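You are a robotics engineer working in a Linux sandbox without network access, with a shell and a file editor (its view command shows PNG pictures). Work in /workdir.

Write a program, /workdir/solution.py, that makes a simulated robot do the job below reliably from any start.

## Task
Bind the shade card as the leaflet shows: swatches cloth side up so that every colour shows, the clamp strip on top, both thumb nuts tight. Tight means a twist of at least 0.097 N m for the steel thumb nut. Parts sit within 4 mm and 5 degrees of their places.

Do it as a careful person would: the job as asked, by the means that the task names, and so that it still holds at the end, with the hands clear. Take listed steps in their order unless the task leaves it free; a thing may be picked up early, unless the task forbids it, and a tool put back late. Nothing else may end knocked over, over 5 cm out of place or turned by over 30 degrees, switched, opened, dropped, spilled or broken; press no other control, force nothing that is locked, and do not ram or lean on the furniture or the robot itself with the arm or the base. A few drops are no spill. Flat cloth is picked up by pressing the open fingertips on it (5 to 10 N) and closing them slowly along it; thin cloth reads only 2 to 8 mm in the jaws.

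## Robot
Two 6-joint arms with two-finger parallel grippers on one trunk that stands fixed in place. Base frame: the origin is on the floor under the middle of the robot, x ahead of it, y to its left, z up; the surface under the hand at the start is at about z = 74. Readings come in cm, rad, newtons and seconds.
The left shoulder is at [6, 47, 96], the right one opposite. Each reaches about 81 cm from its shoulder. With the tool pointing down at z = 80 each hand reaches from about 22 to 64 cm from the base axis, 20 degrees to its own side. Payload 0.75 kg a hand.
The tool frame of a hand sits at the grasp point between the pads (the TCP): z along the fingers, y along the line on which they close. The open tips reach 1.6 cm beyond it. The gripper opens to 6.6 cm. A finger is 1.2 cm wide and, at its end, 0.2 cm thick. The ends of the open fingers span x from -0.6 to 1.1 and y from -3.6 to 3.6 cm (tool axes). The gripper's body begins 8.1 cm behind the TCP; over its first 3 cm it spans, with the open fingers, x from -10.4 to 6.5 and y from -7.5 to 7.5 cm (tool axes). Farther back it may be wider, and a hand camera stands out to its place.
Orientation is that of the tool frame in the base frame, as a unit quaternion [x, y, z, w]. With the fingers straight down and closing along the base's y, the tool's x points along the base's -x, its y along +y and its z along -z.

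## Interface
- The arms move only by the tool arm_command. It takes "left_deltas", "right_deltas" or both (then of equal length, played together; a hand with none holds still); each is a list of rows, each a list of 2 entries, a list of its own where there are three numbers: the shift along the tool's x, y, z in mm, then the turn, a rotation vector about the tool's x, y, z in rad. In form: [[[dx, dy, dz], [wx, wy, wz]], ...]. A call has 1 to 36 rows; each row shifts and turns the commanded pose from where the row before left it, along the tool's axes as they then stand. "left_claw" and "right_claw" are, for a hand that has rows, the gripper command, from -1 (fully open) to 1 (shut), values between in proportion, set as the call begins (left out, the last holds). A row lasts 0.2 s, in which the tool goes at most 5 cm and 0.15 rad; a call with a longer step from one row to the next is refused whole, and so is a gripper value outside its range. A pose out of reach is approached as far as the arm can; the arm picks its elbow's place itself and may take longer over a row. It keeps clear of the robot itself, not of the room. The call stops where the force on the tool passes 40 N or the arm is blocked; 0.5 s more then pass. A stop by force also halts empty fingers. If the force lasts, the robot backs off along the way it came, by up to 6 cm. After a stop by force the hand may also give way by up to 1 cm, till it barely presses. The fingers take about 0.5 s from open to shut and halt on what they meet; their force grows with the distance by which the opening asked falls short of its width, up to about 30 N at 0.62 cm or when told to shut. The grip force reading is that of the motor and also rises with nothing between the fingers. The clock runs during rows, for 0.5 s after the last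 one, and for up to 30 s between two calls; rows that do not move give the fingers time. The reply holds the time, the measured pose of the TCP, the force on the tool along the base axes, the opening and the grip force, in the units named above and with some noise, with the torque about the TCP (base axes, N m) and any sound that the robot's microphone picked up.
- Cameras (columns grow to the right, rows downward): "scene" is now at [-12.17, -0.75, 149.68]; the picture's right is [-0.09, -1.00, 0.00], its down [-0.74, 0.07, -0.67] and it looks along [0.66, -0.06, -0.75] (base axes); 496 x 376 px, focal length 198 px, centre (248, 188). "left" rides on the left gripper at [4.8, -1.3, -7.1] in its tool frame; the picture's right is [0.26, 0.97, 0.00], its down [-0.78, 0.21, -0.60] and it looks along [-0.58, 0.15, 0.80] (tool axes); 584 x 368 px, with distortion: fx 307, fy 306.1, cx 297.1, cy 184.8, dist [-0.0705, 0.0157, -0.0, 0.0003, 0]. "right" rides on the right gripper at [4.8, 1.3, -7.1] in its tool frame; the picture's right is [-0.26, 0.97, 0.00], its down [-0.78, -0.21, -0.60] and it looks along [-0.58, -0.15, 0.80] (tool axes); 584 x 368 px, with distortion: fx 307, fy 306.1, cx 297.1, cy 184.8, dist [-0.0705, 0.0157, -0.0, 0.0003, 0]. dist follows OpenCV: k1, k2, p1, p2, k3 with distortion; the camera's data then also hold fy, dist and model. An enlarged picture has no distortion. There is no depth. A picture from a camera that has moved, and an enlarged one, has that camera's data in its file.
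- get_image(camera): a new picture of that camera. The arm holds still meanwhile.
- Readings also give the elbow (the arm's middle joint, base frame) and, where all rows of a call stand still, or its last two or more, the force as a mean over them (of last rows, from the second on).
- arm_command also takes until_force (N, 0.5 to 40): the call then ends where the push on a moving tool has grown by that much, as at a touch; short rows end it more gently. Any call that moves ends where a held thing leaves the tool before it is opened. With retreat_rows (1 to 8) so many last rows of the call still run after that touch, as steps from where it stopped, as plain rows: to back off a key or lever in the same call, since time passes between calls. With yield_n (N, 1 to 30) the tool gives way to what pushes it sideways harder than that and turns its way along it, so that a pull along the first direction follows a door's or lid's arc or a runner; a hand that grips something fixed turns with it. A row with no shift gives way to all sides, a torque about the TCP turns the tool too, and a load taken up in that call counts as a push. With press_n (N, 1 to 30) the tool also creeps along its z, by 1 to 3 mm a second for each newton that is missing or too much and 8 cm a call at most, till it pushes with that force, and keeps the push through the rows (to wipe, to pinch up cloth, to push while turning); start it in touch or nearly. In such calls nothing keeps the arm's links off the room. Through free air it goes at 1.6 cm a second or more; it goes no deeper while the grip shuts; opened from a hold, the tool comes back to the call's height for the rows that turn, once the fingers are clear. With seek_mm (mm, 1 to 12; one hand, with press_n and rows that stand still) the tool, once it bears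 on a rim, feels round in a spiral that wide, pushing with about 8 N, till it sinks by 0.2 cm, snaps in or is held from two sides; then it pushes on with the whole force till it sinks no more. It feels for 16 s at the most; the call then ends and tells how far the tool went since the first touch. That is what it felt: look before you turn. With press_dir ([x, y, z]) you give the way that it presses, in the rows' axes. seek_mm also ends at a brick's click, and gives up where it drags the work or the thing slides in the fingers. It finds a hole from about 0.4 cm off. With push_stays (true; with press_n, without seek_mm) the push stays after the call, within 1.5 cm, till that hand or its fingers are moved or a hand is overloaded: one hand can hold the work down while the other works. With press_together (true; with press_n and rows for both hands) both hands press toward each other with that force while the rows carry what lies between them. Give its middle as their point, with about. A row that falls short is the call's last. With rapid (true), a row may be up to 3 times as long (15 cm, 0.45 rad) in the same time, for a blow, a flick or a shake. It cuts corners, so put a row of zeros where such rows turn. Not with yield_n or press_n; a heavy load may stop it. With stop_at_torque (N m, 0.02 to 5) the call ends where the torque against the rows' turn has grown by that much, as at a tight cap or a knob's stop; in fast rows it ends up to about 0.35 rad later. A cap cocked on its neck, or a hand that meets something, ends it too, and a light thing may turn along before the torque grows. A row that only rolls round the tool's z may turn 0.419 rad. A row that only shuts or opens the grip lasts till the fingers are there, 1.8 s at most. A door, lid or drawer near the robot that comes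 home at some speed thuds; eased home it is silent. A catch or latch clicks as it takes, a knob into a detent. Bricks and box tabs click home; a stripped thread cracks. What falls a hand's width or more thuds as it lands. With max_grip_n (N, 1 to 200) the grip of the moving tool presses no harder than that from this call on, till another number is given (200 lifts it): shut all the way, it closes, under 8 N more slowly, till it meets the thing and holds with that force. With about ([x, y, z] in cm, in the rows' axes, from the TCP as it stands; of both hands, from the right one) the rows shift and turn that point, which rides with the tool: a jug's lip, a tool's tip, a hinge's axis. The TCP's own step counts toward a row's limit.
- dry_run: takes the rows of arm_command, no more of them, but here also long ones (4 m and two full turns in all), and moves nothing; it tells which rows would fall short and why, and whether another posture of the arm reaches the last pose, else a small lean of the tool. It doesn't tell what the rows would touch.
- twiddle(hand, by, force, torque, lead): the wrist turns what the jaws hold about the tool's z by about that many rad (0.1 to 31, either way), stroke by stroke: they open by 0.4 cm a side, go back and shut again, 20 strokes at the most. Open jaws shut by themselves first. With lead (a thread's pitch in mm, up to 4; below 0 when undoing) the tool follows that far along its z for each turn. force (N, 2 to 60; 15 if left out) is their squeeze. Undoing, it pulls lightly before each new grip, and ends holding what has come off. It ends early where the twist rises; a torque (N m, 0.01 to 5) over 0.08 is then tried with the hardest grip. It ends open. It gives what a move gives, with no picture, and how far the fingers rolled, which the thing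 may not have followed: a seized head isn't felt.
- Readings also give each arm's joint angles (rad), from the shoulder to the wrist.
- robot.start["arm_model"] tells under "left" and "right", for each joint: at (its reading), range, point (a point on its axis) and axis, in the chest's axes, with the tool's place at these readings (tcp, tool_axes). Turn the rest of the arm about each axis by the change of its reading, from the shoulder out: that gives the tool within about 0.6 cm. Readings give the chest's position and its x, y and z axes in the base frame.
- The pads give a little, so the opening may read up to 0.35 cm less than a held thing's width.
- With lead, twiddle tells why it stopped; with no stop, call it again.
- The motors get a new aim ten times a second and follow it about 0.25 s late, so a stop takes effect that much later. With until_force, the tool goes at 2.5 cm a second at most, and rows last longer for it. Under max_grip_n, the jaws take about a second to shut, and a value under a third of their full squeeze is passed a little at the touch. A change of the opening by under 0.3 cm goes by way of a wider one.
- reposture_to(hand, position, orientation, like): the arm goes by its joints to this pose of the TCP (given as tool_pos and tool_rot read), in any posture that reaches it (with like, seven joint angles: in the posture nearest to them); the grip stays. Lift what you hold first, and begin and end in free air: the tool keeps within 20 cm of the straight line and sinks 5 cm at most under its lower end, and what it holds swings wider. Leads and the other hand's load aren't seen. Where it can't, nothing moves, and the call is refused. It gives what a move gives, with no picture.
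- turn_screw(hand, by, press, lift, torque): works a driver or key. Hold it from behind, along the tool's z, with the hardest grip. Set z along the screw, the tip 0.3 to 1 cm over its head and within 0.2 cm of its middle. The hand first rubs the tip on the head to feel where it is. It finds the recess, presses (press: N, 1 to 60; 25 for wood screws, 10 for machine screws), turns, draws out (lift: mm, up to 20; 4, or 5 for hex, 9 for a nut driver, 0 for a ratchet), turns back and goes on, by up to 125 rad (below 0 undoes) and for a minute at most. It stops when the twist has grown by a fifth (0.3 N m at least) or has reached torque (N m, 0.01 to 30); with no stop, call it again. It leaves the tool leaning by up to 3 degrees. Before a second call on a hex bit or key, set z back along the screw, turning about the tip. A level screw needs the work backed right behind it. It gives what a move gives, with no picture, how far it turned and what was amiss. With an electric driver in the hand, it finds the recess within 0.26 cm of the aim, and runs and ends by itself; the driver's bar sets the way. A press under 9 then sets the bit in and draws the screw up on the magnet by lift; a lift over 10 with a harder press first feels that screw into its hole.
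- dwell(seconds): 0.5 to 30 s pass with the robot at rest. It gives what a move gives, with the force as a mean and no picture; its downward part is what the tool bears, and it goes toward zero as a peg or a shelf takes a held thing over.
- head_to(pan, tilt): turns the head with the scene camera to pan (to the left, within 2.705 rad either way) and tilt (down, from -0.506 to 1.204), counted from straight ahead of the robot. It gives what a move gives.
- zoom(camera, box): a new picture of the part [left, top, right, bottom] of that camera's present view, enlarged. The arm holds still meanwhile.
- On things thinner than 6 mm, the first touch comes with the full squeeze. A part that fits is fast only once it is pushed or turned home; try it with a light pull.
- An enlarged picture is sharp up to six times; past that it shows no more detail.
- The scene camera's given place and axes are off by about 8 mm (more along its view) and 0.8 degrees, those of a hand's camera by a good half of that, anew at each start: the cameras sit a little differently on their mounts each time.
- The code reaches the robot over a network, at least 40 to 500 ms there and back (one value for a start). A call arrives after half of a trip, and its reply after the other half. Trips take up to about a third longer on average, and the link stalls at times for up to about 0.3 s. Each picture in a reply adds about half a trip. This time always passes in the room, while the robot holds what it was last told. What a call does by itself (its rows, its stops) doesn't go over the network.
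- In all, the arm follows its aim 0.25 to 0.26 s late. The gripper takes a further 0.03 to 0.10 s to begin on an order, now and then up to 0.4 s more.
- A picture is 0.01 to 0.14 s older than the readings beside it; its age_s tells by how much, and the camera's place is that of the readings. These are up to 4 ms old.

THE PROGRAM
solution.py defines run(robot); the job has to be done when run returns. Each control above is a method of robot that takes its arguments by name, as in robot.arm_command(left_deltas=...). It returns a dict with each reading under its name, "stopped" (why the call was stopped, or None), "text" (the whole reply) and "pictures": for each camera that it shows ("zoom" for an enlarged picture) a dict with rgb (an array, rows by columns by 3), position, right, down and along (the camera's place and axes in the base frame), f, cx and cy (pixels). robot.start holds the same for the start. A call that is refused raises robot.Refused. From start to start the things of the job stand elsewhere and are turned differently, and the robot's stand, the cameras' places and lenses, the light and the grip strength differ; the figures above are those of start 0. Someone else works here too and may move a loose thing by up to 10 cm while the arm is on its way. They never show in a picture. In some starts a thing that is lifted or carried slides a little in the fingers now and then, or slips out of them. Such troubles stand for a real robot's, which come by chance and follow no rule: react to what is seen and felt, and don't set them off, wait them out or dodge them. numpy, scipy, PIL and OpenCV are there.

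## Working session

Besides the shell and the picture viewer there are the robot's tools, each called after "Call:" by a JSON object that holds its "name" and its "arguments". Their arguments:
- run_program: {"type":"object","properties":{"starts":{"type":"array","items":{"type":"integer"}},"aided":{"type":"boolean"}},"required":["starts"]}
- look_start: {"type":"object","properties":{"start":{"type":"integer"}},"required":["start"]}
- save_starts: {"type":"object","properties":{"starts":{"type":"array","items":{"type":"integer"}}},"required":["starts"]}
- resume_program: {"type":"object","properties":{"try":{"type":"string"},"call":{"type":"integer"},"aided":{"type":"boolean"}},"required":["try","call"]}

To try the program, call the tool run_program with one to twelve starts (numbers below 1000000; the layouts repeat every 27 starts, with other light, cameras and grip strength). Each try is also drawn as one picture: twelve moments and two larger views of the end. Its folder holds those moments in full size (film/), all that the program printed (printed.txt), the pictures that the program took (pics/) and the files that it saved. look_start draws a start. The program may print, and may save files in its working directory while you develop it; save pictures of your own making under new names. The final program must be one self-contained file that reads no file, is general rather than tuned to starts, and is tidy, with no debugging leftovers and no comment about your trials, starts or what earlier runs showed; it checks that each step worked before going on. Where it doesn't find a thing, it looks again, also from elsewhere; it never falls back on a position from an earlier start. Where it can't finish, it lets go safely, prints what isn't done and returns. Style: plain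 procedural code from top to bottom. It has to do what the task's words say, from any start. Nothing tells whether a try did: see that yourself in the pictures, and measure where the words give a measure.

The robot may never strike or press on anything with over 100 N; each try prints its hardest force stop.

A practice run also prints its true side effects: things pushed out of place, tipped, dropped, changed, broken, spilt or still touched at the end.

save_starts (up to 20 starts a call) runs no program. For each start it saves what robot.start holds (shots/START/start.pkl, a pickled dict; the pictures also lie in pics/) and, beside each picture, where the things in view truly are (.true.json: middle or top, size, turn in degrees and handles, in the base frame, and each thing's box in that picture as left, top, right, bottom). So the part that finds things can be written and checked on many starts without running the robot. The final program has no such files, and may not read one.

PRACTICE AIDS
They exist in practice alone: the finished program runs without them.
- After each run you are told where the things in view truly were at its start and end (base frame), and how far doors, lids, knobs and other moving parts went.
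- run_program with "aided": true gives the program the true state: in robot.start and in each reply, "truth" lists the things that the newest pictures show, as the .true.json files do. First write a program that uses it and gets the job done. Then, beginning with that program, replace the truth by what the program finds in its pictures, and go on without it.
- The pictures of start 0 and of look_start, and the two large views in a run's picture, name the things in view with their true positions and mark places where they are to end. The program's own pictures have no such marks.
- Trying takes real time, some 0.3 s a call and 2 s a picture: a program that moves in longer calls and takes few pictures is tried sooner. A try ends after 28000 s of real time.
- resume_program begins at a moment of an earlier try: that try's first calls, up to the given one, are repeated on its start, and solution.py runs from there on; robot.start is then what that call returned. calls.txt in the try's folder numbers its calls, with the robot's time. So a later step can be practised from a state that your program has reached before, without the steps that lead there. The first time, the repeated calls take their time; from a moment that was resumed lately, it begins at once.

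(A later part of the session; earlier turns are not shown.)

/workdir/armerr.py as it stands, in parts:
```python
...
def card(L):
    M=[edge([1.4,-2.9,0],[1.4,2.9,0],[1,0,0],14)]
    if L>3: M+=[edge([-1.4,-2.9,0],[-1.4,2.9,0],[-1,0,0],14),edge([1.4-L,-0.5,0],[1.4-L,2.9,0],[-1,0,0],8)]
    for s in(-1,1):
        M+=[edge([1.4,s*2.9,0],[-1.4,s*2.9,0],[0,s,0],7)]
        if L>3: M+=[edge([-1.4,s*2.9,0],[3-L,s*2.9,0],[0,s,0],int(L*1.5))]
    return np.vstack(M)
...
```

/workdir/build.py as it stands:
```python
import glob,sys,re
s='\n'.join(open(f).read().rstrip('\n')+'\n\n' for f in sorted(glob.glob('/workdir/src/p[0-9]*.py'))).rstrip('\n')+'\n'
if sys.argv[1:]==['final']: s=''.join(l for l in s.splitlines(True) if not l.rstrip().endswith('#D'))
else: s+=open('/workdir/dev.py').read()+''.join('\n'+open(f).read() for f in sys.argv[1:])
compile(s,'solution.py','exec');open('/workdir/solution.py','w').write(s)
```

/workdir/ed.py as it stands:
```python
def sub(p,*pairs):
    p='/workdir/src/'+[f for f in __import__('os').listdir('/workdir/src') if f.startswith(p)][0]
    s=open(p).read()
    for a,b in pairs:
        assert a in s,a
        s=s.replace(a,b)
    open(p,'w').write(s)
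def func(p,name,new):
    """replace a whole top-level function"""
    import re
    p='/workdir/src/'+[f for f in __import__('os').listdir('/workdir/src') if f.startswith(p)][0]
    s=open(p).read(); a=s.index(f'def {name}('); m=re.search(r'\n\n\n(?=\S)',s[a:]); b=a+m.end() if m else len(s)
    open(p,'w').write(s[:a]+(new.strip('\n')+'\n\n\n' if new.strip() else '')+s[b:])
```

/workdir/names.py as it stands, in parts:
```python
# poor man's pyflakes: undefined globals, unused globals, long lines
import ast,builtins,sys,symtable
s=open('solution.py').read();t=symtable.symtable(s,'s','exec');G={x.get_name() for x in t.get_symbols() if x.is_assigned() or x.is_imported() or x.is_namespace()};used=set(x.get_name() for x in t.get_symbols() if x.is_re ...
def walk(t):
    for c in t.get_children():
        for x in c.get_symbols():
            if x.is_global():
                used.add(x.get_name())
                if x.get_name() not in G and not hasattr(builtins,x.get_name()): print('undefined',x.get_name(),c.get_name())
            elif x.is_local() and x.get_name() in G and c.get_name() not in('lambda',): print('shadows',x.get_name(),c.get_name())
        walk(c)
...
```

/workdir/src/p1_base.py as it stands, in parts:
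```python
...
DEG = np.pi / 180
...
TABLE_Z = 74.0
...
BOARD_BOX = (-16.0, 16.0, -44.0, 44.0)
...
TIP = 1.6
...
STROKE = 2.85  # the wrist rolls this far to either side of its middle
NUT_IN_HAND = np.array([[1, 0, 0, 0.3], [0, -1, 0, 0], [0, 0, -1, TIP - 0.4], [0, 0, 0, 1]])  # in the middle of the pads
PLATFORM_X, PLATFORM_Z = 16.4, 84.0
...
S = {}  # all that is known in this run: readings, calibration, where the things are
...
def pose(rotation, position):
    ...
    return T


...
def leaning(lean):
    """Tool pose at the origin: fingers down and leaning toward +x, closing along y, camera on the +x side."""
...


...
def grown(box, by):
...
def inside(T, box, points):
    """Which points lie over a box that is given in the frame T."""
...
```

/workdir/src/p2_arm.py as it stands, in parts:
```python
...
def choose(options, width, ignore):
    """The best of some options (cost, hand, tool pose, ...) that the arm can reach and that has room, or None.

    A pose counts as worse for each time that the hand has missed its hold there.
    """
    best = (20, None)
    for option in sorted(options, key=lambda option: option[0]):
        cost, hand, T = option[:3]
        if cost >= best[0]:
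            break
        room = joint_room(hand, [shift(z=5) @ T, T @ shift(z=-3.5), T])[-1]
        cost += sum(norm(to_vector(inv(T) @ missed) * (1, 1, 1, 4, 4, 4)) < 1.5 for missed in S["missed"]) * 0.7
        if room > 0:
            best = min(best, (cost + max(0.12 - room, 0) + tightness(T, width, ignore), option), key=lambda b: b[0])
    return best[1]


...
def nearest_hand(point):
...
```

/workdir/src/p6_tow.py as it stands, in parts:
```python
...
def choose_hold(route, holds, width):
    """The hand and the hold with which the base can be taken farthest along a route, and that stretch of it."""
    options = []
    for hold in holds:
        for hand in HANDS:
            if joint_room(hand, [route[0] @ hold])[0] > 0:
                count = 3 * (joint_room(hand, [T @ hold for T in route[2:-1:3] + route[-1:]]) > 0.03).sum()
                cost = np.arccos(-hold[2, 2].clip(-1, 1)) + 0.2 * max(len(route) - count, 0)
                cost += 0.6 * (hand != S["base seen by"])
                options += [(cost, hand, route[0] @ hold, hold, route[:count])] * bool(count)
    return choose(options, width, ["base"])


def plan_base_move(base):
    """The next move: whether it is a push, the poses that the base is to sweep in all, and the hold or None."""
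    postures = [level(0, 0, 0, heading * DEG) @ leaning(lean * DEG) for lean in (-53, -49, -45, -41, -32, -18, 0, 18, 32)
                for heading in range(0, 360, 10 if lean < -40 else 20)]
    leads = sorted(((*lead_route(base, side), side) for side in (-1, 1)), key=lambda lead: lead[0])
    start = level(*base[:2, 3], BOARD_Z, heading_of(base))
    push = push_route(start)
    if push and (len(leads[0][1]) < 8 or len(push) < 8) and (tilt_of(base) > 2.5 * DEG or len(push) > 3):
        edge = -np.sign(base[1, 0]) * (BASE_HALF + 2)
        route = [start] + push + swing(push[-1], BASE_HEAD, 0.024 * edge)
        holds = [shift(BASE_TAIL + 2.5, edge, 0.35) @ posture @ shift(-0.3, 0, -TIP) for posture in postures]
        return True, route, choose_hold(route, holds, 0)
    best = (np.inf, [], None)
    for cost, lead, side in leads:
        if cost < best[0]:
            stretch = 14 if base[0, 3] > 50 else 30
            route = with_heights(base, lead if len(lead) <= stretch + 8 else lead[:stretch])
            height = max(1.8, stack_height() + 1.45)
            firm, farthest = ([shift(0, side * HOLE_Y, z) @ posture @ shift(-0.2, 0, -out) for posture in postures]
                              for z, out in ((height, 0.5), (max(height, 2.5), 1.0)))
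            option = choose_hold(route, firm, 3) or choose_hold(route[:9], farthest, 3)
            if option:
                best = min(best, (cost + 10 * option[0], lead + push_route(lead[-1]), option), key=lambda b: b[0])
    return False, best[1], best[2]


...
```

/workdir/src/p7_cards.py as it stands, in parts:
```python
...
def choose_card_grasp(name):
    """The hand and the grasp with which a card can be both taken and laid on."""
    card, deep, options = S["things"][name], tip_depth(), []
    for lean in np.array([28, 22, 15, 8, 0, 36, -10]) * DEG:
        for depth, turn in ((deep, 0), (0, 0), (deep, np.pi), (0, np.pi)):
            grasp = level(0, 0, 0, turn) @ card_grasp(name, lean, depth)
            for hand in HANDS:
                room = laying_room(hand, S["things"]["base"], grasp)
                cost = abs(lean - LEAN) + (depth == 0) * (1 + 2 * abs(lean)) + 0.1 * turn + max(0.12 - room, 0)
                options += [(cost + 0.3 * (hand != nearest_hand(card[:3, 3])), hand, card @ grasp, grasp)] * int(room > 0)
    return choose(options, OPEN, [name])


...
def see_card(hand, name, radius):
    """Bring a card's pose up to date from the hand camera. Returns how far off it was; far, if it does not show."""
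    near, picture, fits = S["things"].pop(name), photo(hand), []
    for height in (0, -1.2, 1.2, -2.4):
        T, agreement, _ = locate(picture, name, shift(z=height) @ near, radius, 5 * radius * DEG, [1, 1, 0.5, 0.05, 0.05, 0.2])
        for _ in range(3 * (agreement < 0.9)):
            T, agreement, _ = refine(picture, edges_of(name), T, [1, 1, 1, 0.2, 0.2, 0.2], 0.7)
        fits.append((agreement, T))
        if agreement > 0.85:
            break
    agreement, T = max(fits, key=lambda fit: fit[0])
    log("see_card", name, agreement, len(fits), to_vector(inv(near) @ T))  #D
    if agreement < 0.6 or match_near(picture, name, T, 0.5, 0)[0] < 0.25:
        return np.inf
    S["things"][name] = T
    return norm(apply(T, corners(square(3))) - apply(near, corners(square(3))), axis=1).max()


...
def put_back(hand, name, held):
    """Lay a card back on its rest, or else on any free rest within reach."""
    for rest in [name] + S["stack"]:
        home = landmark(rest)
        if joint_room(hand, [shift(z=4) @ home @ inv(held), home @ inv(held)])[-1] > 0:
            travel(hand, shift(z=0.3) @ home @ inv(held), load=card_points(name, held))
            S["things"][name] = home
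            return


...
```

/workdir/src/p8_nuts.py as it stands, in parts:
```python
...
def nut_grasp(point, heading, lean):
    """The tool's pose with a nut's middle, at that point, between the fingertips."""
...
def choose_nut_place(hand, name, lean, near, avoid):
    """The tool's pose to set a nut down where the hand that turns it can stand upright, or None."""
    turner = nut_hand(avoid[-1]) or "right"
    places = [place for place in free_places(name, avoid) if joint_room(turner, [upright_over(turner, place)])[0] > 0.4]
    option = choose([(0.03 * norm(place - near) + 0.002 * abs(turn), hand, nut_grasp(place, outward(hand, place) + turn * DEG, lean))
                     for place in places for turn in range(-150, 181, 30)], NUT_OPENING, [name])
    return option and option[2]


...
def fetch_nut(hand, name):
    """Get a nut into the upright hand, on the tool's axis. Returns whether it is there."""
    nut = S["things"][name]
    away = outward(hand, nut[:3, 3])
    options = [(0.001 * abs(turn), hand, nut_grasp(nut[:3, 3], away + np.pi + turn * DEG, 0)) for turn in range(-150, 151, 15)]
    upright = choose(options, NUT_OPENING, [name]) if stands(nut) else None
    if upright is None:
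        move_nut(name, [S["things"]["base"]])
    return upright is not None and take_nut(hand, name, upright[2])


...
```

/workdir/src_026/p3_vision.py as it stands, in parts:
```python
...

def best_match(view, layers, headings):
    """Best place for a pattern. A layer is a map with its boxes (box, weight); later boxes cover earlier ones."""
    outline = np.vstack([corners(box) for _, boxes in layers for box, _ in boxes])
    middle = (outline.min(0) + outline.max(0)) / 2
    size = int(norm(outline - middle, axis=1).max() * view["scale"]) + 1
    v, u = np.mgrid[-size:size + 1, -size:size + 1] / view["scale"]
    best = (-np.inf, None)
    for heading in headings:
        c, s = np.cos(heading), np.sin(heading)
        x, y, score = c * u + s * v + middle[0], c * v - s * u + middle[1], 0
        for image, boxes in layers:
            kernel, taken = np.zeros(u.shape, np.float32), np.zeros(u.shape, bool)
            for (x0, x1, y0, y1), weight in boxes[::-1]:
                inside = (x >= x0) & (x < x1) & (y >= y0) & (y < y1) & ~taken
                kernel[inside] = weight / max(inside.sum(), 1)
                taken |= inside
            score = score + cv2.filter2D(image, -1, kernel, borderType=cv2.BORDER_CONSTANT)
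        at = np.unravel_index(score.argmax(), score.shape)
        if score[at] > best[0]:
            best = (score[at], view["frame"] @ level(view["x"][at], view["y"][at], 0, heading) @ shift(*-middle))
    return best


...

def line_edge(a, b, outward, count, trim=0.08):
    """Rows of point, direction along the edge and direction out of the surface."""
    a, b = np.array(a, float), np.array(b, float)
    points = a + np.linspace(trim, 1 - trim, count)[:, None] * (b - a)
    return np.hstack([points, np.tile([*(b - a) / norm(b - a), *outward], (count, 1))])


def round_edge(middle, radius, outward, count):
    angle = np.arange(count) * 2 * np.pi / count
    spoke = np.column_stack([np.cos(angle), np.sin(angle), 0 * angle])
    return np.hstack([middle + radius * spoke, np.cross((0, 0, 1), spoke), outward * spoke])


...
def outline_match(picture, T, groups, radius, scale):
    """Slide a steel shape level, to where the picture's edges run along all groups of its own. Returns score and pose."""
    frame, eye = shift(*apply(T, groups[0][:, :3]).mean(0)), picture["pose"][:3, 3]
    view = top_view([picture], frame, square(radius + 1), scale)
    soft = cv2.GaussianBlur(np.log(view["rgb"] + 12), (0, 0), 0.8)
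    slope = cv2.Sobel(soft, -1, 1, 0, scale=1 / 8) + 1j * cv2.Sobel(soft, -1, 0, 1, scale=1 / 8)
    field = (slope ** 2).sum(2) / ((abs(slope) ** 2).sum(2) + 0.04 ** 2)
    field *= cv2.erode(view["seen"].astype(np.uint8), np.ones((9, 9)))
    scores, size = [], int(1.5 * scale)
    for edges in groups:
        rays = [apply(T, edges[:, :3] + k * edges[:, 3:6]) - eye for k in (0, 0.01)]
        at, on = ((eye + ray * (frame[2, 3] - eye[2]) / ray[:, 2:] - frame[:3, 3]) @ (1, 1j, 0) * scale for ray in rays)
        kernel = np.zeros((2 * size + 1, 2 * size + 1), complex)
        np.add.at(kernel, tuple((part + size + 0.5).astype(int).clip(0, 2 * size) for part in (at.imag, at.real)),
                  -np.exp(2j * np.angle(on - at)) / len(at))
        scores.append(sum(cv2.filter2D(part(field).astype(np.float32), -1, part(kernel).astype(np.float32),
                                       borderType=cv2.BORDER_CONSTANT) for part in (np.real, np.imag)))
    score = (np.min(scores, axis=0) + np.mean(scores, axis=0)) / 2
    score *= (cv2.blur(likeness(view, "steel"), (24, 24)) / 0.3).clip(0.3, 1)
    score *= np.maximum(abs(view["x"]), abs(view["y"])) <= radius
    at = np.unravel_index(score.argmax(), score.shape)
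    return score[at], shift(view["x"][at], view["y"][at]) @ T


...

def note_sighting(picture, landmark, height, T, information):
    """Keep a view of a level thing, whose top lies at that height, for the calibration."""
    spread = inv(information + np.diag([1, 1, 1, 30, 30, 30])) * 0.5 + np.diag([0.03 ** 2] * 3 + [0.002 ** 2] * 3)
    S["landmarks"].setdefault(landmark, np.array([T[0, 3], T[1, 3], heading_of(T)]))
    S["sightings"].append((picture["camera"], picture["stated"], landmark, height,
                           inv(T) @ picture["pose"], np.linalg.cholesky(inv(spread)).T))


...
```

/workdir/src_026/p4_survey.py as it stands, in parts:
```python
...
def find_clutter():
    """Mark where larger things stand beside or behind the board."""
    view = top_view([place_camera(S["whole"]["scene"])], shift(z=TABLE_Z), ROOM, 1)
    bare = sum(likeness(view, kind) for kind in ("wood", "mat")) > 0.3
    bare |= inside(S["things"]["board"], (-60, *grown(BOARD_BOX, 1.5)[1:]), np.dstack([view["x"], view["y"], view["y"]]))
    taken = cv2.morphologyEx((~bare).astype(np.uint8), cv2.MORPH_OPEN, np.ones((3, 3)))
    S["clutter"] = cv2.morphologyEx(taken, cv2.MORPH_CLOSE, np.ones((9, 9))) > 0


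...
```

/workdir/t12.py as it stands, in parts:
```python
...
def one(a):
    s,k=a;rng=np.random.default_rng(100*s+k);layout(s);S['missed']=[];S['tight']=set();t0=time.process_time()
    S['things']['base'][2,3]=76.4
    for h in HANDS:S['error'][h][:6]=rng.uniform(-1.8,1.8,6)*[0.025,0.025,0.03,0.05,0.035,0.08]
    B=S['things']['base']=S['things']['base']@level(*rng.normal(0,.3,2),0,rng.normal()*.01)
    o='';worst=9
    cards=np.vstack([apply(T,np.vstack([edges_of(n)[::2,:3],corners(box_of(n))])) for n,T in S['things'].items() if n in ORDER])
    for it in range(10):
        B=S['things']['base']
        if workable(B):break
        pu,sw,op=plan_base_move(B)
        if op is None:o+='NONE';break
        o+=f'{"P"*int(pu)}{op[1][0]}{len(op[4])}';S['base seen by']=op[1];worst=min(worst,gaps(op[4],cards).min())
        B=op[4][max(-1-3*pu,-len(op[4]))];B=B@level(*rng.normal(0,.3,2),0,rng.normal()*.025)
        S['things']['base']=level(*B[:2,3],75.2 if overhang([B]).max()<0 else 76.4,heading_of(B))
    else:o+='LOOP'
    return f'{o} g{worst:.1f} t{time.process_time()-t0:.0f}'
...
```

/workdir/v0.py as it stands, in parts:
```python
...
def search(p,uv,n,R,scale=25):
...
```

```bash
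cd /workdir; cat > e6.py <<'E'
from ed import *
import re,glob
def ren(p,fn,a,b):
    f=glob.glob(f'src/{p}*')[0];s=open(f).read();i=s.index(f'def {fn}(');m=re.search(r'\n\n\n(?=\S)',s[i:]);j=i+m.end()
    open(f,'w').write(s[:i]+re.sub(rf'(?<![\w"]){a}(?![\w"])',b,s[i:j])+s[j:])
ren('p2','inverse','swing','bearing');ren('p3','best_match','inside','within');ren('p3','pattern','ground','floor')
ren('p3','line_edge','outward','out');ren('p3','round_edge','outward','out');ren('p3','note_sighting','landmark','name');ren('p3','adjust','landmark','name')
ren('p6','plan_base_move','lead','way');ren('p6','plan_base_move','leads','ways')
sub('p1',('NUT_IN_HAND = np.array([[1, 0, 0, 0.3], [0, -1, 0, 0], [0, 0, -1, TIP - 0.4], [0, 0, 0, 1]])  # in the middle of the pads','NUT_IN_HAND = np.array([[1, 0, 0, 0.3], [0, -1, 0, 0], [0, 0, -1, TIP - 0.4], [0, 0, 0, 1]])  # amid the pads'))
sub('p3',("Slide a steel shape level, to where the picture's edges run along all groups of its own. Returns score and pose.","Slide a steel shape level, to where the picture shows all groups of its edges. Returns score and pose."))
sub('p4',('''    bare |= inside(S["things"]["board"], (-60, *grown(BOARD_BOX, 1.5)[1:]), np.dstack([view["x"], view["y"], view["y"]]))
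''','''    points = np.dstack([view["x"], view["y"], np.full(bare.shape, TABLE_Z)])
    bare |= inside(S["things"]["board"], (-60, *grown(BOARD_BOX, 1.5)[1:]), points)
'''))
sub('p6',('''@ leaning(lean * DEG) for lean in (-53, -49, -45, -41, -32, -18, 0, 18, 32)
                for heading in''','''@ leaning(lean * DEG)
                for lean in (-53, -49, -45, -41, -32, -18, 0, 18, 32)
                for heading in'''))
sub('p7',('''                options += [(cost + 0.3 * (hand != nearest_hand(card[:3, 3])), hand, card @ grasp, grasp)] * int(room > 0)
''','''                if room > 0:
                    options.append((cost + 0.3 * (hand != nearest_hand(card[:3, 3])), hand, card @ grasp, grasp))
'''),('radius, 5 * radius * DEG, [1, 1, 0.5','radius, 5 * radius * DEG,\n                                 [1, 1, 0.5'))
sub('p8',('''0.002 * abs(turn), hand, nut_grasp(place,''','''0.002 * abs(turn), hand,
                      nut_grasp(place,'''),('turn * DEG, 0)) for turn in range(-150, 151, 15)]','turn * DEG, 0))\n               for turn in range(-150, 151, 15)]'))
sub('p6',('''                options += [(cost, hand, route[0] @ hold, hold, route[:count])] * bool(count)
''','''                if count:
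                    options.append((cost, hand, route[0] @ hold, hold, route[:count]))
'''))
E
python e6.py; python build.py final; python names.py; grep -n -A3 "def note_sighting" src/p3*; python t12.py 1 7 20; python build.py
```

```text
unused {'run'}
long []
398:def note_sighting(picture, name, height, T, information):
399-    """Keep a view of a level thing, whose top lies at that height, for the calibration."""
400-    spread = inv(information + np.diag([1, 1, 1, 30, 30, 30])) * 0.5 + np.diag([0.03 ** 2] * 3 + [0.002 ** 2] * 3)
401-    S["landmarks"].setdefault(name, np.array([T[0, 3], T[1, 3], heading_of(T)]))
7 r26Pr25 g1.6 t2
20 l14l27 g2.2 t1
```

Call:
{"name": "run_program", "arguments": {"starts": [109,112,116,119,124,126,132,133,129,118,108,123], "aided": true}}

```text
start 109: the program ran to its end; ended at 1136 s after 403 calls; force stops 0; side effects: none; picture: runs/028_start109/film.png
truly, at the start (base frame, cm): shade card base middle [55.0, 3.0, 77.3], turned -90.0 degrees; blue swatch middle [55.0, -22.0, 76.6], turned -90.0 degrees; red swatch middle [55.0, 17.5, 76.6], turned -90.0 degrees; green swatch middle [53.0, 37.5, 76.6], turned -90.0 degrees; yellow swatch middle [52.0, -11.5, 76.6], turned -90.0 degrees; grey swatch middle [51.0, 27.5, 76.6], turned -90.0 degrees; clamp strip middle [59.0, -33.0, 76.6], turned -90.0 degrees; steel thumb nut middle [47.2, -38.3, 75.9], turned 151.0 degrees; swatch board middle [55.0, 3.0, 75.2], turned -90.0 degrees; pink face towel middle [44.4, -52.6, 76.3], its own corners [[52.6, -52.9, 75.7], [50.3, -60.5, 74.7], [46.9, -62.7, 75.8], [36.8, -45.1, 81.9]], 38% lying open
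truly, at the end (base frame, cm): shade card base middle [29.5, -2.6, 76.1], turned 170.0 degrees; blue swatch middle [29.4, -2.9, 75.4], turned 170.0 degrees; red swatch middle [29.3, -4.3, 75.7], turned 169.0 degrees; green swatch middle [29.0, -5.6, 76.0], turned 169.0 degrees; yellow swatch middle [28.7, -7.0, 76.3], turned 169.0 degrees; grey swatch middle [28.4, -8.3, 76.6], turned 169.0 degrees; clamp strip middle [28.0, -10.8, 77.0], turned 169.0 degrees; steel thumb nut middle [30.0, -11.2, 78.0], turned 156.0 degrees; steel thumb nut middle [26.0, -10.4, 78.0], turned -160.0 degrees; pink face towel middle [44.4, -52.6, 76.3], its own corners [[52.6, -52.9, 75.7], [50.3, -60.5, 74.7], [46.9, -62.7, 75.8], [36.8, -45.1, 81.9]], 38% lying open; towel basket middle [54.5, -53.6, 77.0], turned -90.0 degrees; green face towel middle [63.2, -53.9, 76.9], its own corners [[57.7, -46.2, 75.7], [62.2, -53.4, 74.7], [71.9, -62.7, 79.5], [63.5, -44.5, 76.9]], 29% lying open
The shade card is bound and both nuts are tight.

start 112: the program ran to its end; ended at 1174 s after 488 calls; force stops 0; side effects: none; picture: runs/028_start112/film.png
truly, at the start (base frame, cm): shade card base middle [40.6, 3.5, 77.3], turned 78.0 degrees; blue swatch middle [51.0, -19.3, 76.6], turned -91.0 degrees; red swatch middle [51.9, 20.2, 76.6], turned -91.0 degrees; green swatch middle [50.4, 40.3, 76.6], turned -91.0 degrees; yellow swatch middle [48.3, -8.7, 76.6], turned -91.0 degrees; grey swatch middle [48.2, 30.3, 76.6], turned -91.0 degrees; clamp strip middle [54.8, -30.4, 76.6], turned -91.0 degrees; steel thumb nut middle [57.5, -1.2, 75.9], turned -85.0 degrees; swatch board middle [51.6, 5.7, 75.2], turned -91.0 degrees
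truly, at the end (base frame, cm): shade card base middle [27.6, -2.2, 76.1], turned 177.0 degrees; blue swatch middle [27.6, -2.5, 75.4], turned 177.0 degrees; red swatch middle [27.3, -3.9, 75.7], turned 179.0 degrees; green swatch middle [27.3, -5.3, 76.0], turned 179.0 degrees; yellow swatch middle [27.3, -6.7, 76.3], turned 178.0 degrees; grey swatch middle [27.3, -8.1, 76.6], turned 177.0 degrees; clamp strip middle [27.2, -10.6, 77.0], turned 177.0 degrees; steel thumb nut middle [25.2, -10.5, 78.0], turned 96.0 degrees; steel thumb nut middle [29.2, -10.7, 78.0], turned -127.0 degrees; pink face towel middle [44.4, -52.6, 76.3], its own corners [[52.6, -52.9, 75.7], [50.3, -60.5, 74.7], [46.9, -62.7, 75.8], [36.8, -45.1, 81.9]], 38% lying open; towel basket middle [54.5, -53.6, 77.0], turned -90.0 degrees; green face towel middle [63.2, -53.9, 76.9], its own corners [[57.7, -46.1, 75.7], [62.2, -53.4, 74.7], [71.9, -62.7, 79.5], [63.5, -44.5, 76.9]], 29% lying open
The shade card is bound and both nuts are tight.

start 116: the program ran to its end; ended at 1404 s after 581 calls; force stops 0; side effects: none; picture: runs/028_start116/film.png
truly, at the start (base frame, cm): shade card base middle [57.2, 3.8, 77.3], turned 87.0 degrees; blue swatch middle [50.3, -22.5, 76.6], turned -94.0 degrees; red swatch middle [52.9, 16.9, 76.6], turned -94.0 degrees; green swatch middle [52.2, 37.0, 76.6], turned -94.0 degrees; yellow swatch middle [48.0, -11.9, 76.6], turned -94.0 degrees; grey swatch middle [49.5, 27.1, 76.6], turned -94.0 degrees; clamp strip middle [53.5, -33.8, 76.6], turned -94.0 degrees; steel thumb nut middle [38.6, -6.5, 75.9], turned 116.0 degrees; steel thumb nut middle [59.7, -30.6, 75.9], turned 74.0 degrees; swatch board middle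 [51.9, 2.4, 75.2], turned -94.0 degrees; pink face towel middle [44.4, -57.6, 76.3], its own corners [[52.6, -57.9, 75.7], [50.3, -65.5, 74.7], [46.8, -67.8, 75.8], [36.8, -50.2, 81.9]], 38% lying open
truly, at the end (base frame, cm): shade card base middle [30.6, -1.6, 76.1], turned 174.0 degrees; blue swatch middle [30.5, -1.9, 75.4], turned 174.0 degrees; red swatch middle [30.4, -3.3, 75.7], turned 174.0 degrees; green swatch middle [30.2, -4.7, 76.0], turned 174.0 degrees; yellow swatch middle [30.1, -6.0, 76.3], turned 174.0 degrees; grey swatch middle [30.0, -7.5, 76.6], turned 173.0 degrees; clamp strip middle [29.7, -9.9, 77.0], turned 175.0 degrees; steel thumb nut middle [31.6, -10.2, 78.0], turned -11.0 degrees; steel thumb nut middle [27.7, -9.7, 78.0], turned 46.0 degrees; pink face towel middle [44.4, -57.6, 76.3], its own corners [[52.6, -57.9, 75.7], [50.3, -65.5, 74.7], [46.8, -67.8, 75.8], [36.8, -50.2, 81.9]], 38% lying open; towel basket middle [54.5, -58.6, 77.0], turned -90.0 degrees; green face towel middle [63.2, -58.9, 76.9], its own corners [[57.7, -51.2, 75.7], [62.2, -58.4, 74.7], [71.9, -67.7, 79.5], [63.5, -49.5, 76.9]], 29% lying open
The shade card is bound and both nuts are tight.

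start 119: the program ran to its end; ended at 1031 s after 392 calls; force stops 0; side effects: none; picture: runs/028_start119/film.png
truly, at the start (base frame, cm): shade card base middle [46.4, 3.1, 77.3], turned -91.0 degrees; blue swatch middle [54.2, -21.2, 76.6], turned -90.0 degrees; red swatch middle [54.0, 18.3, 76.6], turned -90.0 degrees; green swatch middle [51.9, 38.3, 76.6], turned -90.0 degrees; yellow swatch middle [51.1, -10.7, 76.6], turned -90.0 degrees; grey swatch middle [50.0, 28.3, 76.6], turned -90.0 degrees; clamp strip middle [58.2, -32.2, 76.6], turned -90.0 degrees; steel thumb nut middle [55.2, -26.2, 75.9], turned 170.0 degrees; steel thumb nut middle [67.6, -31.7, 75.9], turned 57.0 degrees; pink face towel middle [44.4, -52.6, 76.3], its own corners [[52.6, -52.9, 75.7], [50.3, -60.5, 74.7], [46.9, -62.7, 75.8], [36.8, -45.1, 81.9]], 38% lying open; swatch board middle [54.1, 3.8, 75.2], turned -90.0 degrees; towel basket middle [54.5, -53.6, 77.0], turned -90.0 degrees; green face towel middle [63.2, -53.9, 76.9], its own corners [[57.7, -46.1, 75.7], [62.2, -53.4, 74.7], [71.9, -62.7, 79.5], [63.5, -44.5, 76.9]], 29% lying open
truly, at the end (base frame, cm): shade card base middle [30.1, -4.5, 76.1], turned 171.0 degrees; blue swatch middle [30.0, -4.8, 75.4], turned 172.0 degrees; red swatch middle [29.9, -6.2, 75.7], turned 172.0 degrees; green swatch middle [29.6, -7.6, 76.0], turned 171.0 degrees; yellow swatch middle [29.4, -9.0, 76.3], turned 171.0 degrees; grey swatch middle [29.3, -10.4, 76.6], turned 171.0 degrees; clamp strip middle [28.8, -12.8, 77.0], turned 171.0 degrees; steel thumb nut middle [30.8, -13.1, 78.0], turned -126.0 degrees; steel thumb nut middle [26.9, -12.5, 78.0], turned 96.0 degrees; pink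 face towel middle [44.4, -52.6, 76.3], its own corners [[52.6, -52.9, 75.7], [50.3, -60.5, 74.7], [46.9, -62.7, 75.8], [36.8, -45.1, 81.9]], 38% lying open; towel basket middle [54.5, -53.6, 77.0], turned -90.0 degrees; green face towel middle [63.2, -53.9, 76.9], its own corners [[57.7, -46.1, 75.7], [62.2, -53.4, 74.7], [71.9, -62.7, 79.5], [63.5, -44.5, 76.9]], 29% lying open
The shade card is bound and both nuts are tight.

start 124: the program ran to its end; ended at 1193 s after 424 calls; force stops 0; side effects: none; picture: runs/028_start124/film.png
truly, at the start (base frame, cm): shade card base middle [51.6, 8.1, 77.3], turned -93.0 degrees; blue swatch middle [54.0, -19.9, 76.6], turned -89.0 degrees; red swatch middle [53.1, 19.6, 76.6], turned -89.0 degrees; green swatch middle [50.7, 39.5, 76.6], turned -89.0 degrees; yellow swatch middle [50.8, -9.5, 76.6], turned -89.0 degrees; grey swatch middle [48.9, 29.5, 76.6], turned -89.0 degrees; clamp strip middle [58.3, -30.8, 76.6], turned -89.0 degrees; steel thumb nut middle [50.0, -3.2, 75.9], turned -79.0 degrees; steel thumb nut middle [42.1, -38.3, 75.9], turned -127.0 degrees; swatch board middle [53.5, 5.1, 75.2], turned -89.0 degrees; pink face towel middle [44.4, -52.6, 76.3], its own corners [[52.6, -52.9, 75.7], [50.3, -60.5, 74.7], [46.8, -62.8, 75.8], [36.8, -45.2, 81.9]], 38% lying open
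truly, at the end (base frame, cm): shade card base middle [28.8, -2.5, 76.1], turned 175.0 degrees; blue swatch middle [28.7, -2.8, 75.4], turned 176.0 degrees; red swatch middle [28.6, -4.2, 75.7], turned 175.0 degrees; green swatch middle [28.5, -5.6, 76.0], turned 175.0 degrees; yellow swatch middle [28.4, -7.0, 76.3], turned 175.0 degrees; grey swatch middle [28.3, -8.3, 76.6], turned 175.0 degrees; clamp strip middle [28.0, -10.8, 77.0], turned 174.0 degrees; steel thumb nut middle [30.0, -11.1, 78.0], turned 146.0 degrees; steel thumb nut middle [26.1, -10.7, 78.0], turned 76.0 degrees; pink face towel middle [44.4, -52.6, 76.3], its own corners [[52.6, -52.9, 75.7], [50.3, -60.5, 74.7], [46.8, -62.8, 75.8], [36.8, -45.2, 81.9]], 38% lying open; towel basket middle [54.5, -53.6, 77.0], turned -90.0 degrees; green face towel middle [63.2, -53.9, 76.9], its own corners [[57.7, -46.2, 75.7], [62.2, -53.4, 74.7], [71.9, -62.7, 79.5], [63.5, -44.5, 76.9]], 29% lying open
The shade card is bound and both nuts are tight.

start 126: the program ran to its end; ended at 1029 s after 456 calls; force stops 0; side effects: none; picture: runs/028_start126/film.png
truly, at the start (base frame, cm): shade card base middle [57.1, -3.0, 77.3], turned 100.0 degrees; blue swatch middle [53.8, -26.8, 76.6], turned -90.0 degrees; red swatch middle [53.9, 12.7, 76.6], turned -90.0 degrees; green swatch middle [51.9, 32.7, 76.6], turned -90.0 degrees; yellow swatch middle [50.8, -16.3, 76.6], turned -90.0 degrees; grey swatch middle [49.9, 22.7, 76.6], turned -90.0 degrees; clamp strip middle [57.8, -37.8, 76.6], turned -90.0 degrees; steel thumb nut middle [64.8, -39.8, 75.9], turned 65.0 degrees; steel thumb nut middle [38.5, -20.3, 75.9], turned -153.0 degrees; swatch board middle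 [53.8, -1.8, 75.2], turned -90.0 degrees; pink face towel middle [44.4, -57.6, 76.3], its own corners [[52.6, -57.9, 75.7], [50.3, -65.5, 74.7], [46.8, -67.8, 75.8], [36.8, -50.2, 81.9]], 38% lying open; towel basket middle [54.5, -58.6, 77.0], turned -90.0 degrees; green face towel middle [63.2, -58.9, 76.9], its own corners [[57.7, -51.2, 75.7], [62.2, -58.4, 74.7], [71.9, -67.7, 79.5], [63.5, -49.5, 76.9]], 29% lying open
truly, at the end (base frame, cm): shade card base middle [33.1, -1.7, 76.1], turned -180.0 degrees; blue swatch middle [33.0, -2.1, 75.4], turned -180.0 degrees; red swatch middle [33.0, -3.5, 75.7], turned -180.0 degrees; green swatch middle [33.1, -4.9, 76.0], turned -180.0 degrees; yellow swatch middle [33.1, -6.3, 76.3], turned -180.0 degrees; grey swatch middle [33.1, -7.7, 76.6], turned -180.0 degrees; clamp strip middle [33.1, -10.1, 77.0], turned 180.0 degrees; steel thumb nut middle [35.1, -10.1, 78.0], turned 128.0 degrees; steel thumb nut middle [31.1, -10.1, 78.0], turned 155.0 degrees; pink face towel middle [44.4, -57.6, 76.3], its own corners [[52.6, -57.9, 75.7], [50.3, -65.5, 74.7], [46.8, -67.8, 75.8], [36.8, -50.2, 81.9]], 38% lying open; towel basket middle [54.5, -58.6, 77.0], turned -90.0 degrees; green face towel middle [63.2, -58.9, 76.9], its own corners [[57.7, -51.2, 75.7], [62.2, -58.4, 74.7], [71.9, -67.7, 79.5], [63.5, -49.5, 76.9]], 29% lying open
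The shade card is bound and both nuts are tight.

start 132: the program ran to its end; ended at 1319 s after 531 calls; force stops 0; side effects: none; picture: runs/028_start132/film.png
truly, at the start (base frame, cm): shade card base middle [55.8, 5.8, 77.3], turned 77.0 degrees; blue swatch middle [52.9, -19.2, 76.6], turned -87.0 degrees; red swatch middle [50.4, 20.2, 76.6], turned -87.0 degrees; green swatch middle [47.2, 40.1, 76.6], turned -87.0 degrees; yellow swatch middle [49.2, -8.9, 76.6], turned -87.0 degrees; grey swatch middle [45.8, 30.0, 76.6], turned -87.0 degrees; clamp strip middle [57.5, -29.9, 76.6], turned -87.0 degrees; steel thumb nut middle [40.8, 0.5, 75.9], turned -46.0 degrees; steel thumb nut middle [41.4, -13.3, 75.9], turned 98.0 degrees; swatch board middle [51.3, 5.7, 75.2], turned -87.0 degrees
truly, at the end (base frame, cm): shade card base middle [29.5, -0.9, 76.1], turned 175.0 degrees; blue swatch middle [29.5, -1.2, 75.4], turned 176.0 degrees; red swatch middle [29.4, -2.5, 75.7], turned 176.0 degrees; green swatch middle [29.3, -4.0, 76.0], turned 175.0 degrees; yellow swatch middle [29.3, -5.4, 76.3], turned 175.0 degrees; grey swatch middle [29.1, -6.7, 76.6], turned 174.0 degrees; clamp strip middle [28.8, -9.2, 77.0], turned 175.0 degrees; steel thumb nut middle [30.9, -9.4, 78.0], turned 110.0 degrees; steel thumb nut middle [26.9, -9.1, 78.0], turned 148.0 degrees; pink face towel middle [44.4, -52.6, 76.3], its own corners [[52.6, -52.9, 75.7], [50.3, -60.5, 74.7], [46.8, -62.8, 75.8], [36.8, -45.2, 81.9]], 38% lying open; towel basket middle [54.5, -53.6, 77.0], turned -90.0 degrees; green face towel middle [63.2, -53.9, 76.9], its own corners [[57.7, -46.2, 75.7], [62.2, -53.4, 74.7], [71.9, -62.7, 79.5],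 [63.5, -44.5, 76.9]], 29% lying open
The shade card is bound and both nuts are tight.

start 133: the program ran to its end; ended at 909 s after 399 calls; force stops 0; side effects: none; picture: runs/028_start133/film.png
truly, at the start (base frame, cm): shade card base middle [50.0, 4.3, 77.3], turned -105.0 degrees; blue swatch middle [54.4, -19.7, 76.6], turned -90.0 degrees; red swatch middle [54.5, 19.8, 76.6], turned -90.0 degrees; green swatch middle [52.6, 39.8, 76.6], turned -90.0 degrees; yellow swatch middle [51.4, -9.2, 76.6], turned -90.0 degrees; grey swatch middle [50.5, 29.8, 76.6], turned -90.0 degrees; clamp strip middle [58.4, -30.7, 76.6], turned -90.0 degrees; steel thumb nut middle [59.2, -25.4, 75.9], turned 168.0 degrees; steel thumb nut middle [53.2, -32.8, 75.9], turned -180.0 degrees; swatch board middle [54.5, 5.3, 75.2], turned -90.0 degrees; pink face towel middle [44.4, -52.6, 76.3], its own corners [[52.6, -52.9, 75.7], [50.3, -60.5, 74.7], [46.9, -62.7, 75.8], [36.8, -45.1, 81.9]], 38% lying open; towel basket middle [54.5, -53.6, 77.0], turned -90.0 degrees; green face towel middle [63.2, -53.9, 76.9], its own corners [[57.7, -46.1, 75.7], [62.2, -53.4, 74.7], [71.9, -62.7, 79.5], [63.5, -44.5, 76.9]], 29% lying open
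truly, at the end (base frame, cm): shade card base middle [30.2, -3.4, 76.1], turned 177.0 degrees; blue swatch middle [30.2, -3.7, 75.4], turned 177.0 degrees; red swatch middle [30.1, -5.2, 75.7], turned 177.0 degrees; green swatch middle [30.0, -6.5, 76.0], turned 177.0 degrees; yellow swatch middle [30.0, -7.9, 76.3], turned 177.0 degrees; grey swatch middle [29.8, -9.3, 76.6], turned 177.0 degrees; clamp strip middle [29.6, -11.8, 77.0], turned 176.0 degrees; steel thumb nut middle [27.7, -11.7, 78.0], turned -130.0 degrees; steel thumb nut middle [31.7, -11.9, 78.0], turned -134.0 degrees; pink face towel middle [44.4, -52.6, 76.3], its own corners [[52.6, -52.9, 75.7], [50.3, -60.5, 74.7], [46.9, -62.7, 75.8], [36.8, -45.1, 81.9]], 38% lying open; towel basket middle [54.5, -53.6, 77.0], turned -90.0 degrees; green face towel middle [63.2, -53.9, 76.9], its own corners [[57.7, -46.1, 75.7], [62.2, -53.4, 74.7], [71.9, -62.7, 79.5], [63.5, -44.5, 76.9]], 29% lying open
The shade card is bound and both nuts are tight.

start 129: the program ran to its end; ended at 1536 s after 619 calls; force stops 0; side effects: none; picture: runs/028_start129/film.png
truly, at the start (base frame, cm): shade card base middle [55.0, 3.0, 77.3], turned -90.0 degrees; blue swatch middle [55.0, -22.0, 76.6], turned -90.0 degrees; red swatch middle [55.0, 17.5, 76.6], turned -90.0 degrees; green swatch middle [53.0, 37.5, 76.6], turned -90.0 degrees; yellow swatch middle [52.0, -11.5, 76.6], turned -90.0 degrees; grey swatch middle [51.0, 27.5, 76.6], turned -90.0 degrees; clamp strip middle [59.0, -33.0, 76.6], turned -90.0 degrees; steel thumb nut middle [50.2, -34.0, 75.9], turned -101.0 degrees; steel thumb nut middle [36.7, -32.1, 74.7], turned -66.0 degrees; swatch board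 middle [55.0, 3.0, 75.2], turned -90.0 degrees; pink face towel middle [44.4, -52.6, 76.3], its own corners [[52.6, -52.9, 75.7], [50.3, -60.6, 74.7], [46.8, -62.8, 75.8], [36.8, -45.2, 81.9]], 38% lying open
truly, at the end (base frame, cm): shade card base middle [31.3, -1.8, 76.1], turned 167.0 degrees; blue swatch middle [31.2, -2.0, 75.4], turned 167.0 degrees; red swatch middle [30.9, -3.4, 75.7], turned 167.0 degrees; green swatch middle [30.5, -4.8, 76.0], turned 167.0 degrees; yellow swatch middle [30.2, -6.1, 76.3], turned 167.0 degrees; grey swatch middle [29.9, -7.5, 76.6], turned 167.0 degrees; clamp strip middle [29.4, -10.0, 77.0], turned 166.0 degrees; steel thumb nut middle [31.3, -10.4, 78.0], turned 0.0 degrees; steel thumb nut middle [27.4, -9.5, 78.0], turned 11.0 degrees; pink face towel middle [44.4, -52.6, 76.3], its own corners [[52.6, -52.9, 75.7], [50.3, -60.6, 74.7], [46.8, -62.8, 75.8], [36.8, -45.2, 81.9]], 38% lying open; towel basket middle [54.5, -53.6, 77.0], turned -90.0 degrees; green face towel middle [63.2, -54.0, 76.9], its own corners [[57.7, -46.2, 75.7], [62.2, -53.4, 74.7], [71.9, -62.7, 79.5], [63.5, -44.5, 76.9]], 29% lying open
The shade card is bound and both nuts are tight.

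start 118: the program ran to its end; ended at 1028 s after 404 calls; force stops 0; side effects: none; picture: runs/028_start118/film.png
truly, at the start (base frame, cm): shade card base middle [37.4, 1.0, 77.2], turned 96.0 degrees; blue swatch middle [55.0, -22.0, 76.6], turned -90.0 degrees; red swatch middle [55.0, 17.5, 76.6], turned -90.0 degrees; green swatch middle [53.0, 37.5, 76.6], turned -90.0 degrees; yellow swatch middle [52.0, -11.5, 76.6], turned -90.0 degrees; grey swatch middle [51.0, 27.5, 76.6], turned -90.0 degrees; clamp strip middle [59.0, -33.0, 76.6], turned -90.0 degrees; steel thumb nut middle [61.4, -40.4, 75.9], turned -163.0 degrees; pink face towel middle [44.4, -52.6, 76.3], its own corners [[52.6, -52.9, 75.7], [50.3, -60.5, 74.7], [46.9, -62.7, 75.8], [36.8, -45.1, 81.9]], 38% lying open; swatch board middle [55.0, 3.0, 75.2], turned -90.0 degrees; towel basket middle [54.5, -53.6, 77.0], turned -90.0 degrees; green face towel middle [63.2, -53.9, 76.9], its own corners [[57.7, -46.2, 75.7], [62.2, -53.4, 74.7], [71.9, -62.7, 79.5], [63.5, -44.5, 76.9]], 29% lying open
truly, at the end (base frame, cm): shade card base middle [31.7, -0.8, 76.1], turned 166.0 degrees; blue swatch middle [31.6, -1.1, 75.4], turned 167.0 degrees; red swatch middle [31.2, -2.4, 75.7], turned 167.0 degrees; green swatch middle [30.9, -3.7, 76.0], turned 167.0 degrees; yellow swatch middle [30.7, -5.2, 76.3], turned 166.0 degrees; grey swatch middle [30.3, -6.4, 76.6], turned 166.0 degrees; clamp strip middle [29.8, -8.9, 77.0], turned 166.0 degrees; steel thumb nut middle [27.8, -8.5, 78.0], turned -153.0 degrees; steel thumb nut middle [31.7, -9.4, 78.0], turned -137.0 degrees; pink face towel middle [44.4, -52.6, 76.3], its own corners [[52.6, -52.9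, 75.7], [50.3, -60.6, 74.7], [46.9, -62.8, 75.7], [36.8, -45.2, 81.9]], 38% lying open; towel basket middle [54.5, -53.6, 77.0], turned -90.0 degrees; green face towel middle [63.2, -54.0, 76.9], its own corners [[57.7, -46.2, 75.7], [62.2, -53.4, 74.7], [71.9, -62.7, 79.4], [63.5, -44.5, 76.9]], 29% lying open
The shade card is bound and both nuts are tight.

start 108: the program ran to its end; ended at 1242 s after 454 calls; force stops 0; side effects: none; picture: runs/028_start108/film.png
truly, at the start (base frame, cm): shade card base middle [55.0, 3.0, 77.3], turned -90.0 degrees; blue swatch middle [55.0, -22.0, 76.6], turned -90.0 degrees; red swatch middle [55.0, 17.5, 76.6], turned -90.0 degrees; green swatch middle [53.0, 37.5, 76.6], turned -90.0 degrees; yellow swatch middle [52.0, -11.5, 76.6], turned -90.0 degrees; grey swatch middle [51.0, 27.5, 76.6], turned -90.0 degrees; clamp strip middle [59.0, -33.0, 76.6], turned -90.0 degrees; steel thumb nut middle [66.1, -35.1, 75.9], turned 132.0 degrees; steel thumb nut middle [42.5, -21.1, 75.9], turned -129.0 degrees; swatch board middle [55.0, 3.0, 75.2], turned -90.0 degrees; pink face towel middle [44.4, -52.6, 76.3], its own corners [[52.6, -52.9, 75.7], [50.3, -60.5, 74.7], [46.9, -62.7, 75.8], [36.8, -45.1, 81.9]], 38% lying open; towel basket middle [54.5, -53.6, 77.0], turned -90.0 degrees; green face towel middle [63.2, -53.9, 76.9], its own corners [[57.7, -46.2, 75.7], [62.2, -53.4, 74.7], [71.9, -62.7, 79.5], [63.5, -44.5, 76.9]], 29% lying open
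truly, at the end (base frame, cm): shade card base middle [30.4, -1.6, 76.1], turned 174.0 degrees; blue swatch middle [30.4, -1.8, 75.4], turned 174.0 degrees; red swatch middle [30.4, -3.2, 75.7], turned 174.0 degrees; green swatch middle [30.0, -4.6, 76.0], turned 175.0 degrees; yellow swatch middle [29.9, -6.1, 76.3], turned 175.0 degrees; grey swatch middle [29.8, -7.4, 76.6], turned 176.0 degrees; clamp strip middle [29.6, -9.9, 77.0], turned 173.0 degrees; steel thumb nut middle [31.6, -10.1, 78.0], turned -166.0 degrees; steel thumb nut middle [27.6, -9.7, 78.0], turned -99.0 degrees; pink face towel middle [44.4, -52.6, 76.3], its own corners [[52.6, -52.9, 75.7], [50.3, -60.5, 74.7], [46.9, -62.7, 75.8], [36.8, -45.1, 81.9]], 38% lying open; towel basket middle [54.5, -53.6, 77.0], turned -90.0 degrees; green face towel middle [63.2, -53.9, 76.9], its own corners [[57.7, -46.2, 75.7], [62.2, -53.4, 74.7], [71.9, -62.7, 79.5], [63.5, -44.5, 76.9]], 29% lying open
The shade card is bound and both nuts are tight.

start 123: the program ran to its end; ended at 1053 s after 420 calls; force stops 0; side effects: none; picture: runs/028_start123/film.png
truly, at the start (base frame, cm): shade card base middle [55.0, 3.0, 77.3], turned -90.0 degrees; blue swatch middle [55.0, -22.0, 76.6], turned -90.0 degrees; red swatch middle [55.0, 17.5, 76.6], turned -90.0 degrees; green swatch middle [53.0, 37.5, 76.6], turned -90.0 degrees; yellow swatch middle [52.0, -11.5, 76.6], turned -90.0 degrees; grey swatch middle [51.0, 27.5, 76.6], turned -90.0 degrees; clamp strip middle [59.0, -33.0, 76.6], turned -90.0 degrees; steel thumb nut middle [41.1, -26.0, 75.9], turned -168.0 degrees; swatch board middle [55.0, 3.0, 75.2], turned -90.0 degrees; pink face towel middle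 [44.4, -52.6, 76.3], its own corners [[52.6, -52.9, 75.7], [50.3, -60.6, 74.7], [46.8, -62.8, 75.8], [36.8, -45.2, 81.9]], 38% lying open; towel basket middle [54.5, -53.6, 77.0], turned -90.0 degrees; green face towel middle [63.2, -54.0, 76.9], its own corners [[57.7, -46.2, 75.7], [62.2, -53.4, 74.7], [71.9, -62.7, 79.5], [63.5, -44.5, 76.9]], 29% lying open
truly, at the end (base frame, cm): shade card base middle [29.4, -2.0, 76.1], turned 179.0 degrees; blue swatch middle [29.4, -2.4, 75.4], turned 179.0 degrees; red swatch middle [29.3, -3.8, 75.7], turned 179.0 degrees; green swatch middle [29.4, -5.2, 76.0], turned 179.0 degrees; yellow swatch middle [29.4, -6.6, 76.3], turned 179.0 degrees; grey swatch middle [29.3, -7.9, 76.6], turned 179.0 degrees; clamp strip middle [29.2, -10.4, 77.0], turned 180.0 degrees; steel thumb nut middle [27.3, -10.4, 78.0], turned -114.0 degrees; steel thumb nut middle [31.3, -10.4, 78.0], turned 145.0 degrees; pink face towel middle [44.4, -52.6, 76.3], its own corners [[52.6, -52.9, 75.7], [50.3, -60.6, 74.7], [46.8, -62.8, 75.8], [36.8, -45.2, 81.9]], 38% lying open; towel basket middle [54.5, -53.6, 77.0], turned -90.0 degrees; green face towel middle [63.2, -54.0, 76.9], its own corners [[57.7, -46.2, 75.7], [62.2, -53.4, 74.7], [71.9, -62.7, 79.5], [63.5, -44.5, 76.9]], 29% lying open
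The shade card is bound and both nuts are tight.
```

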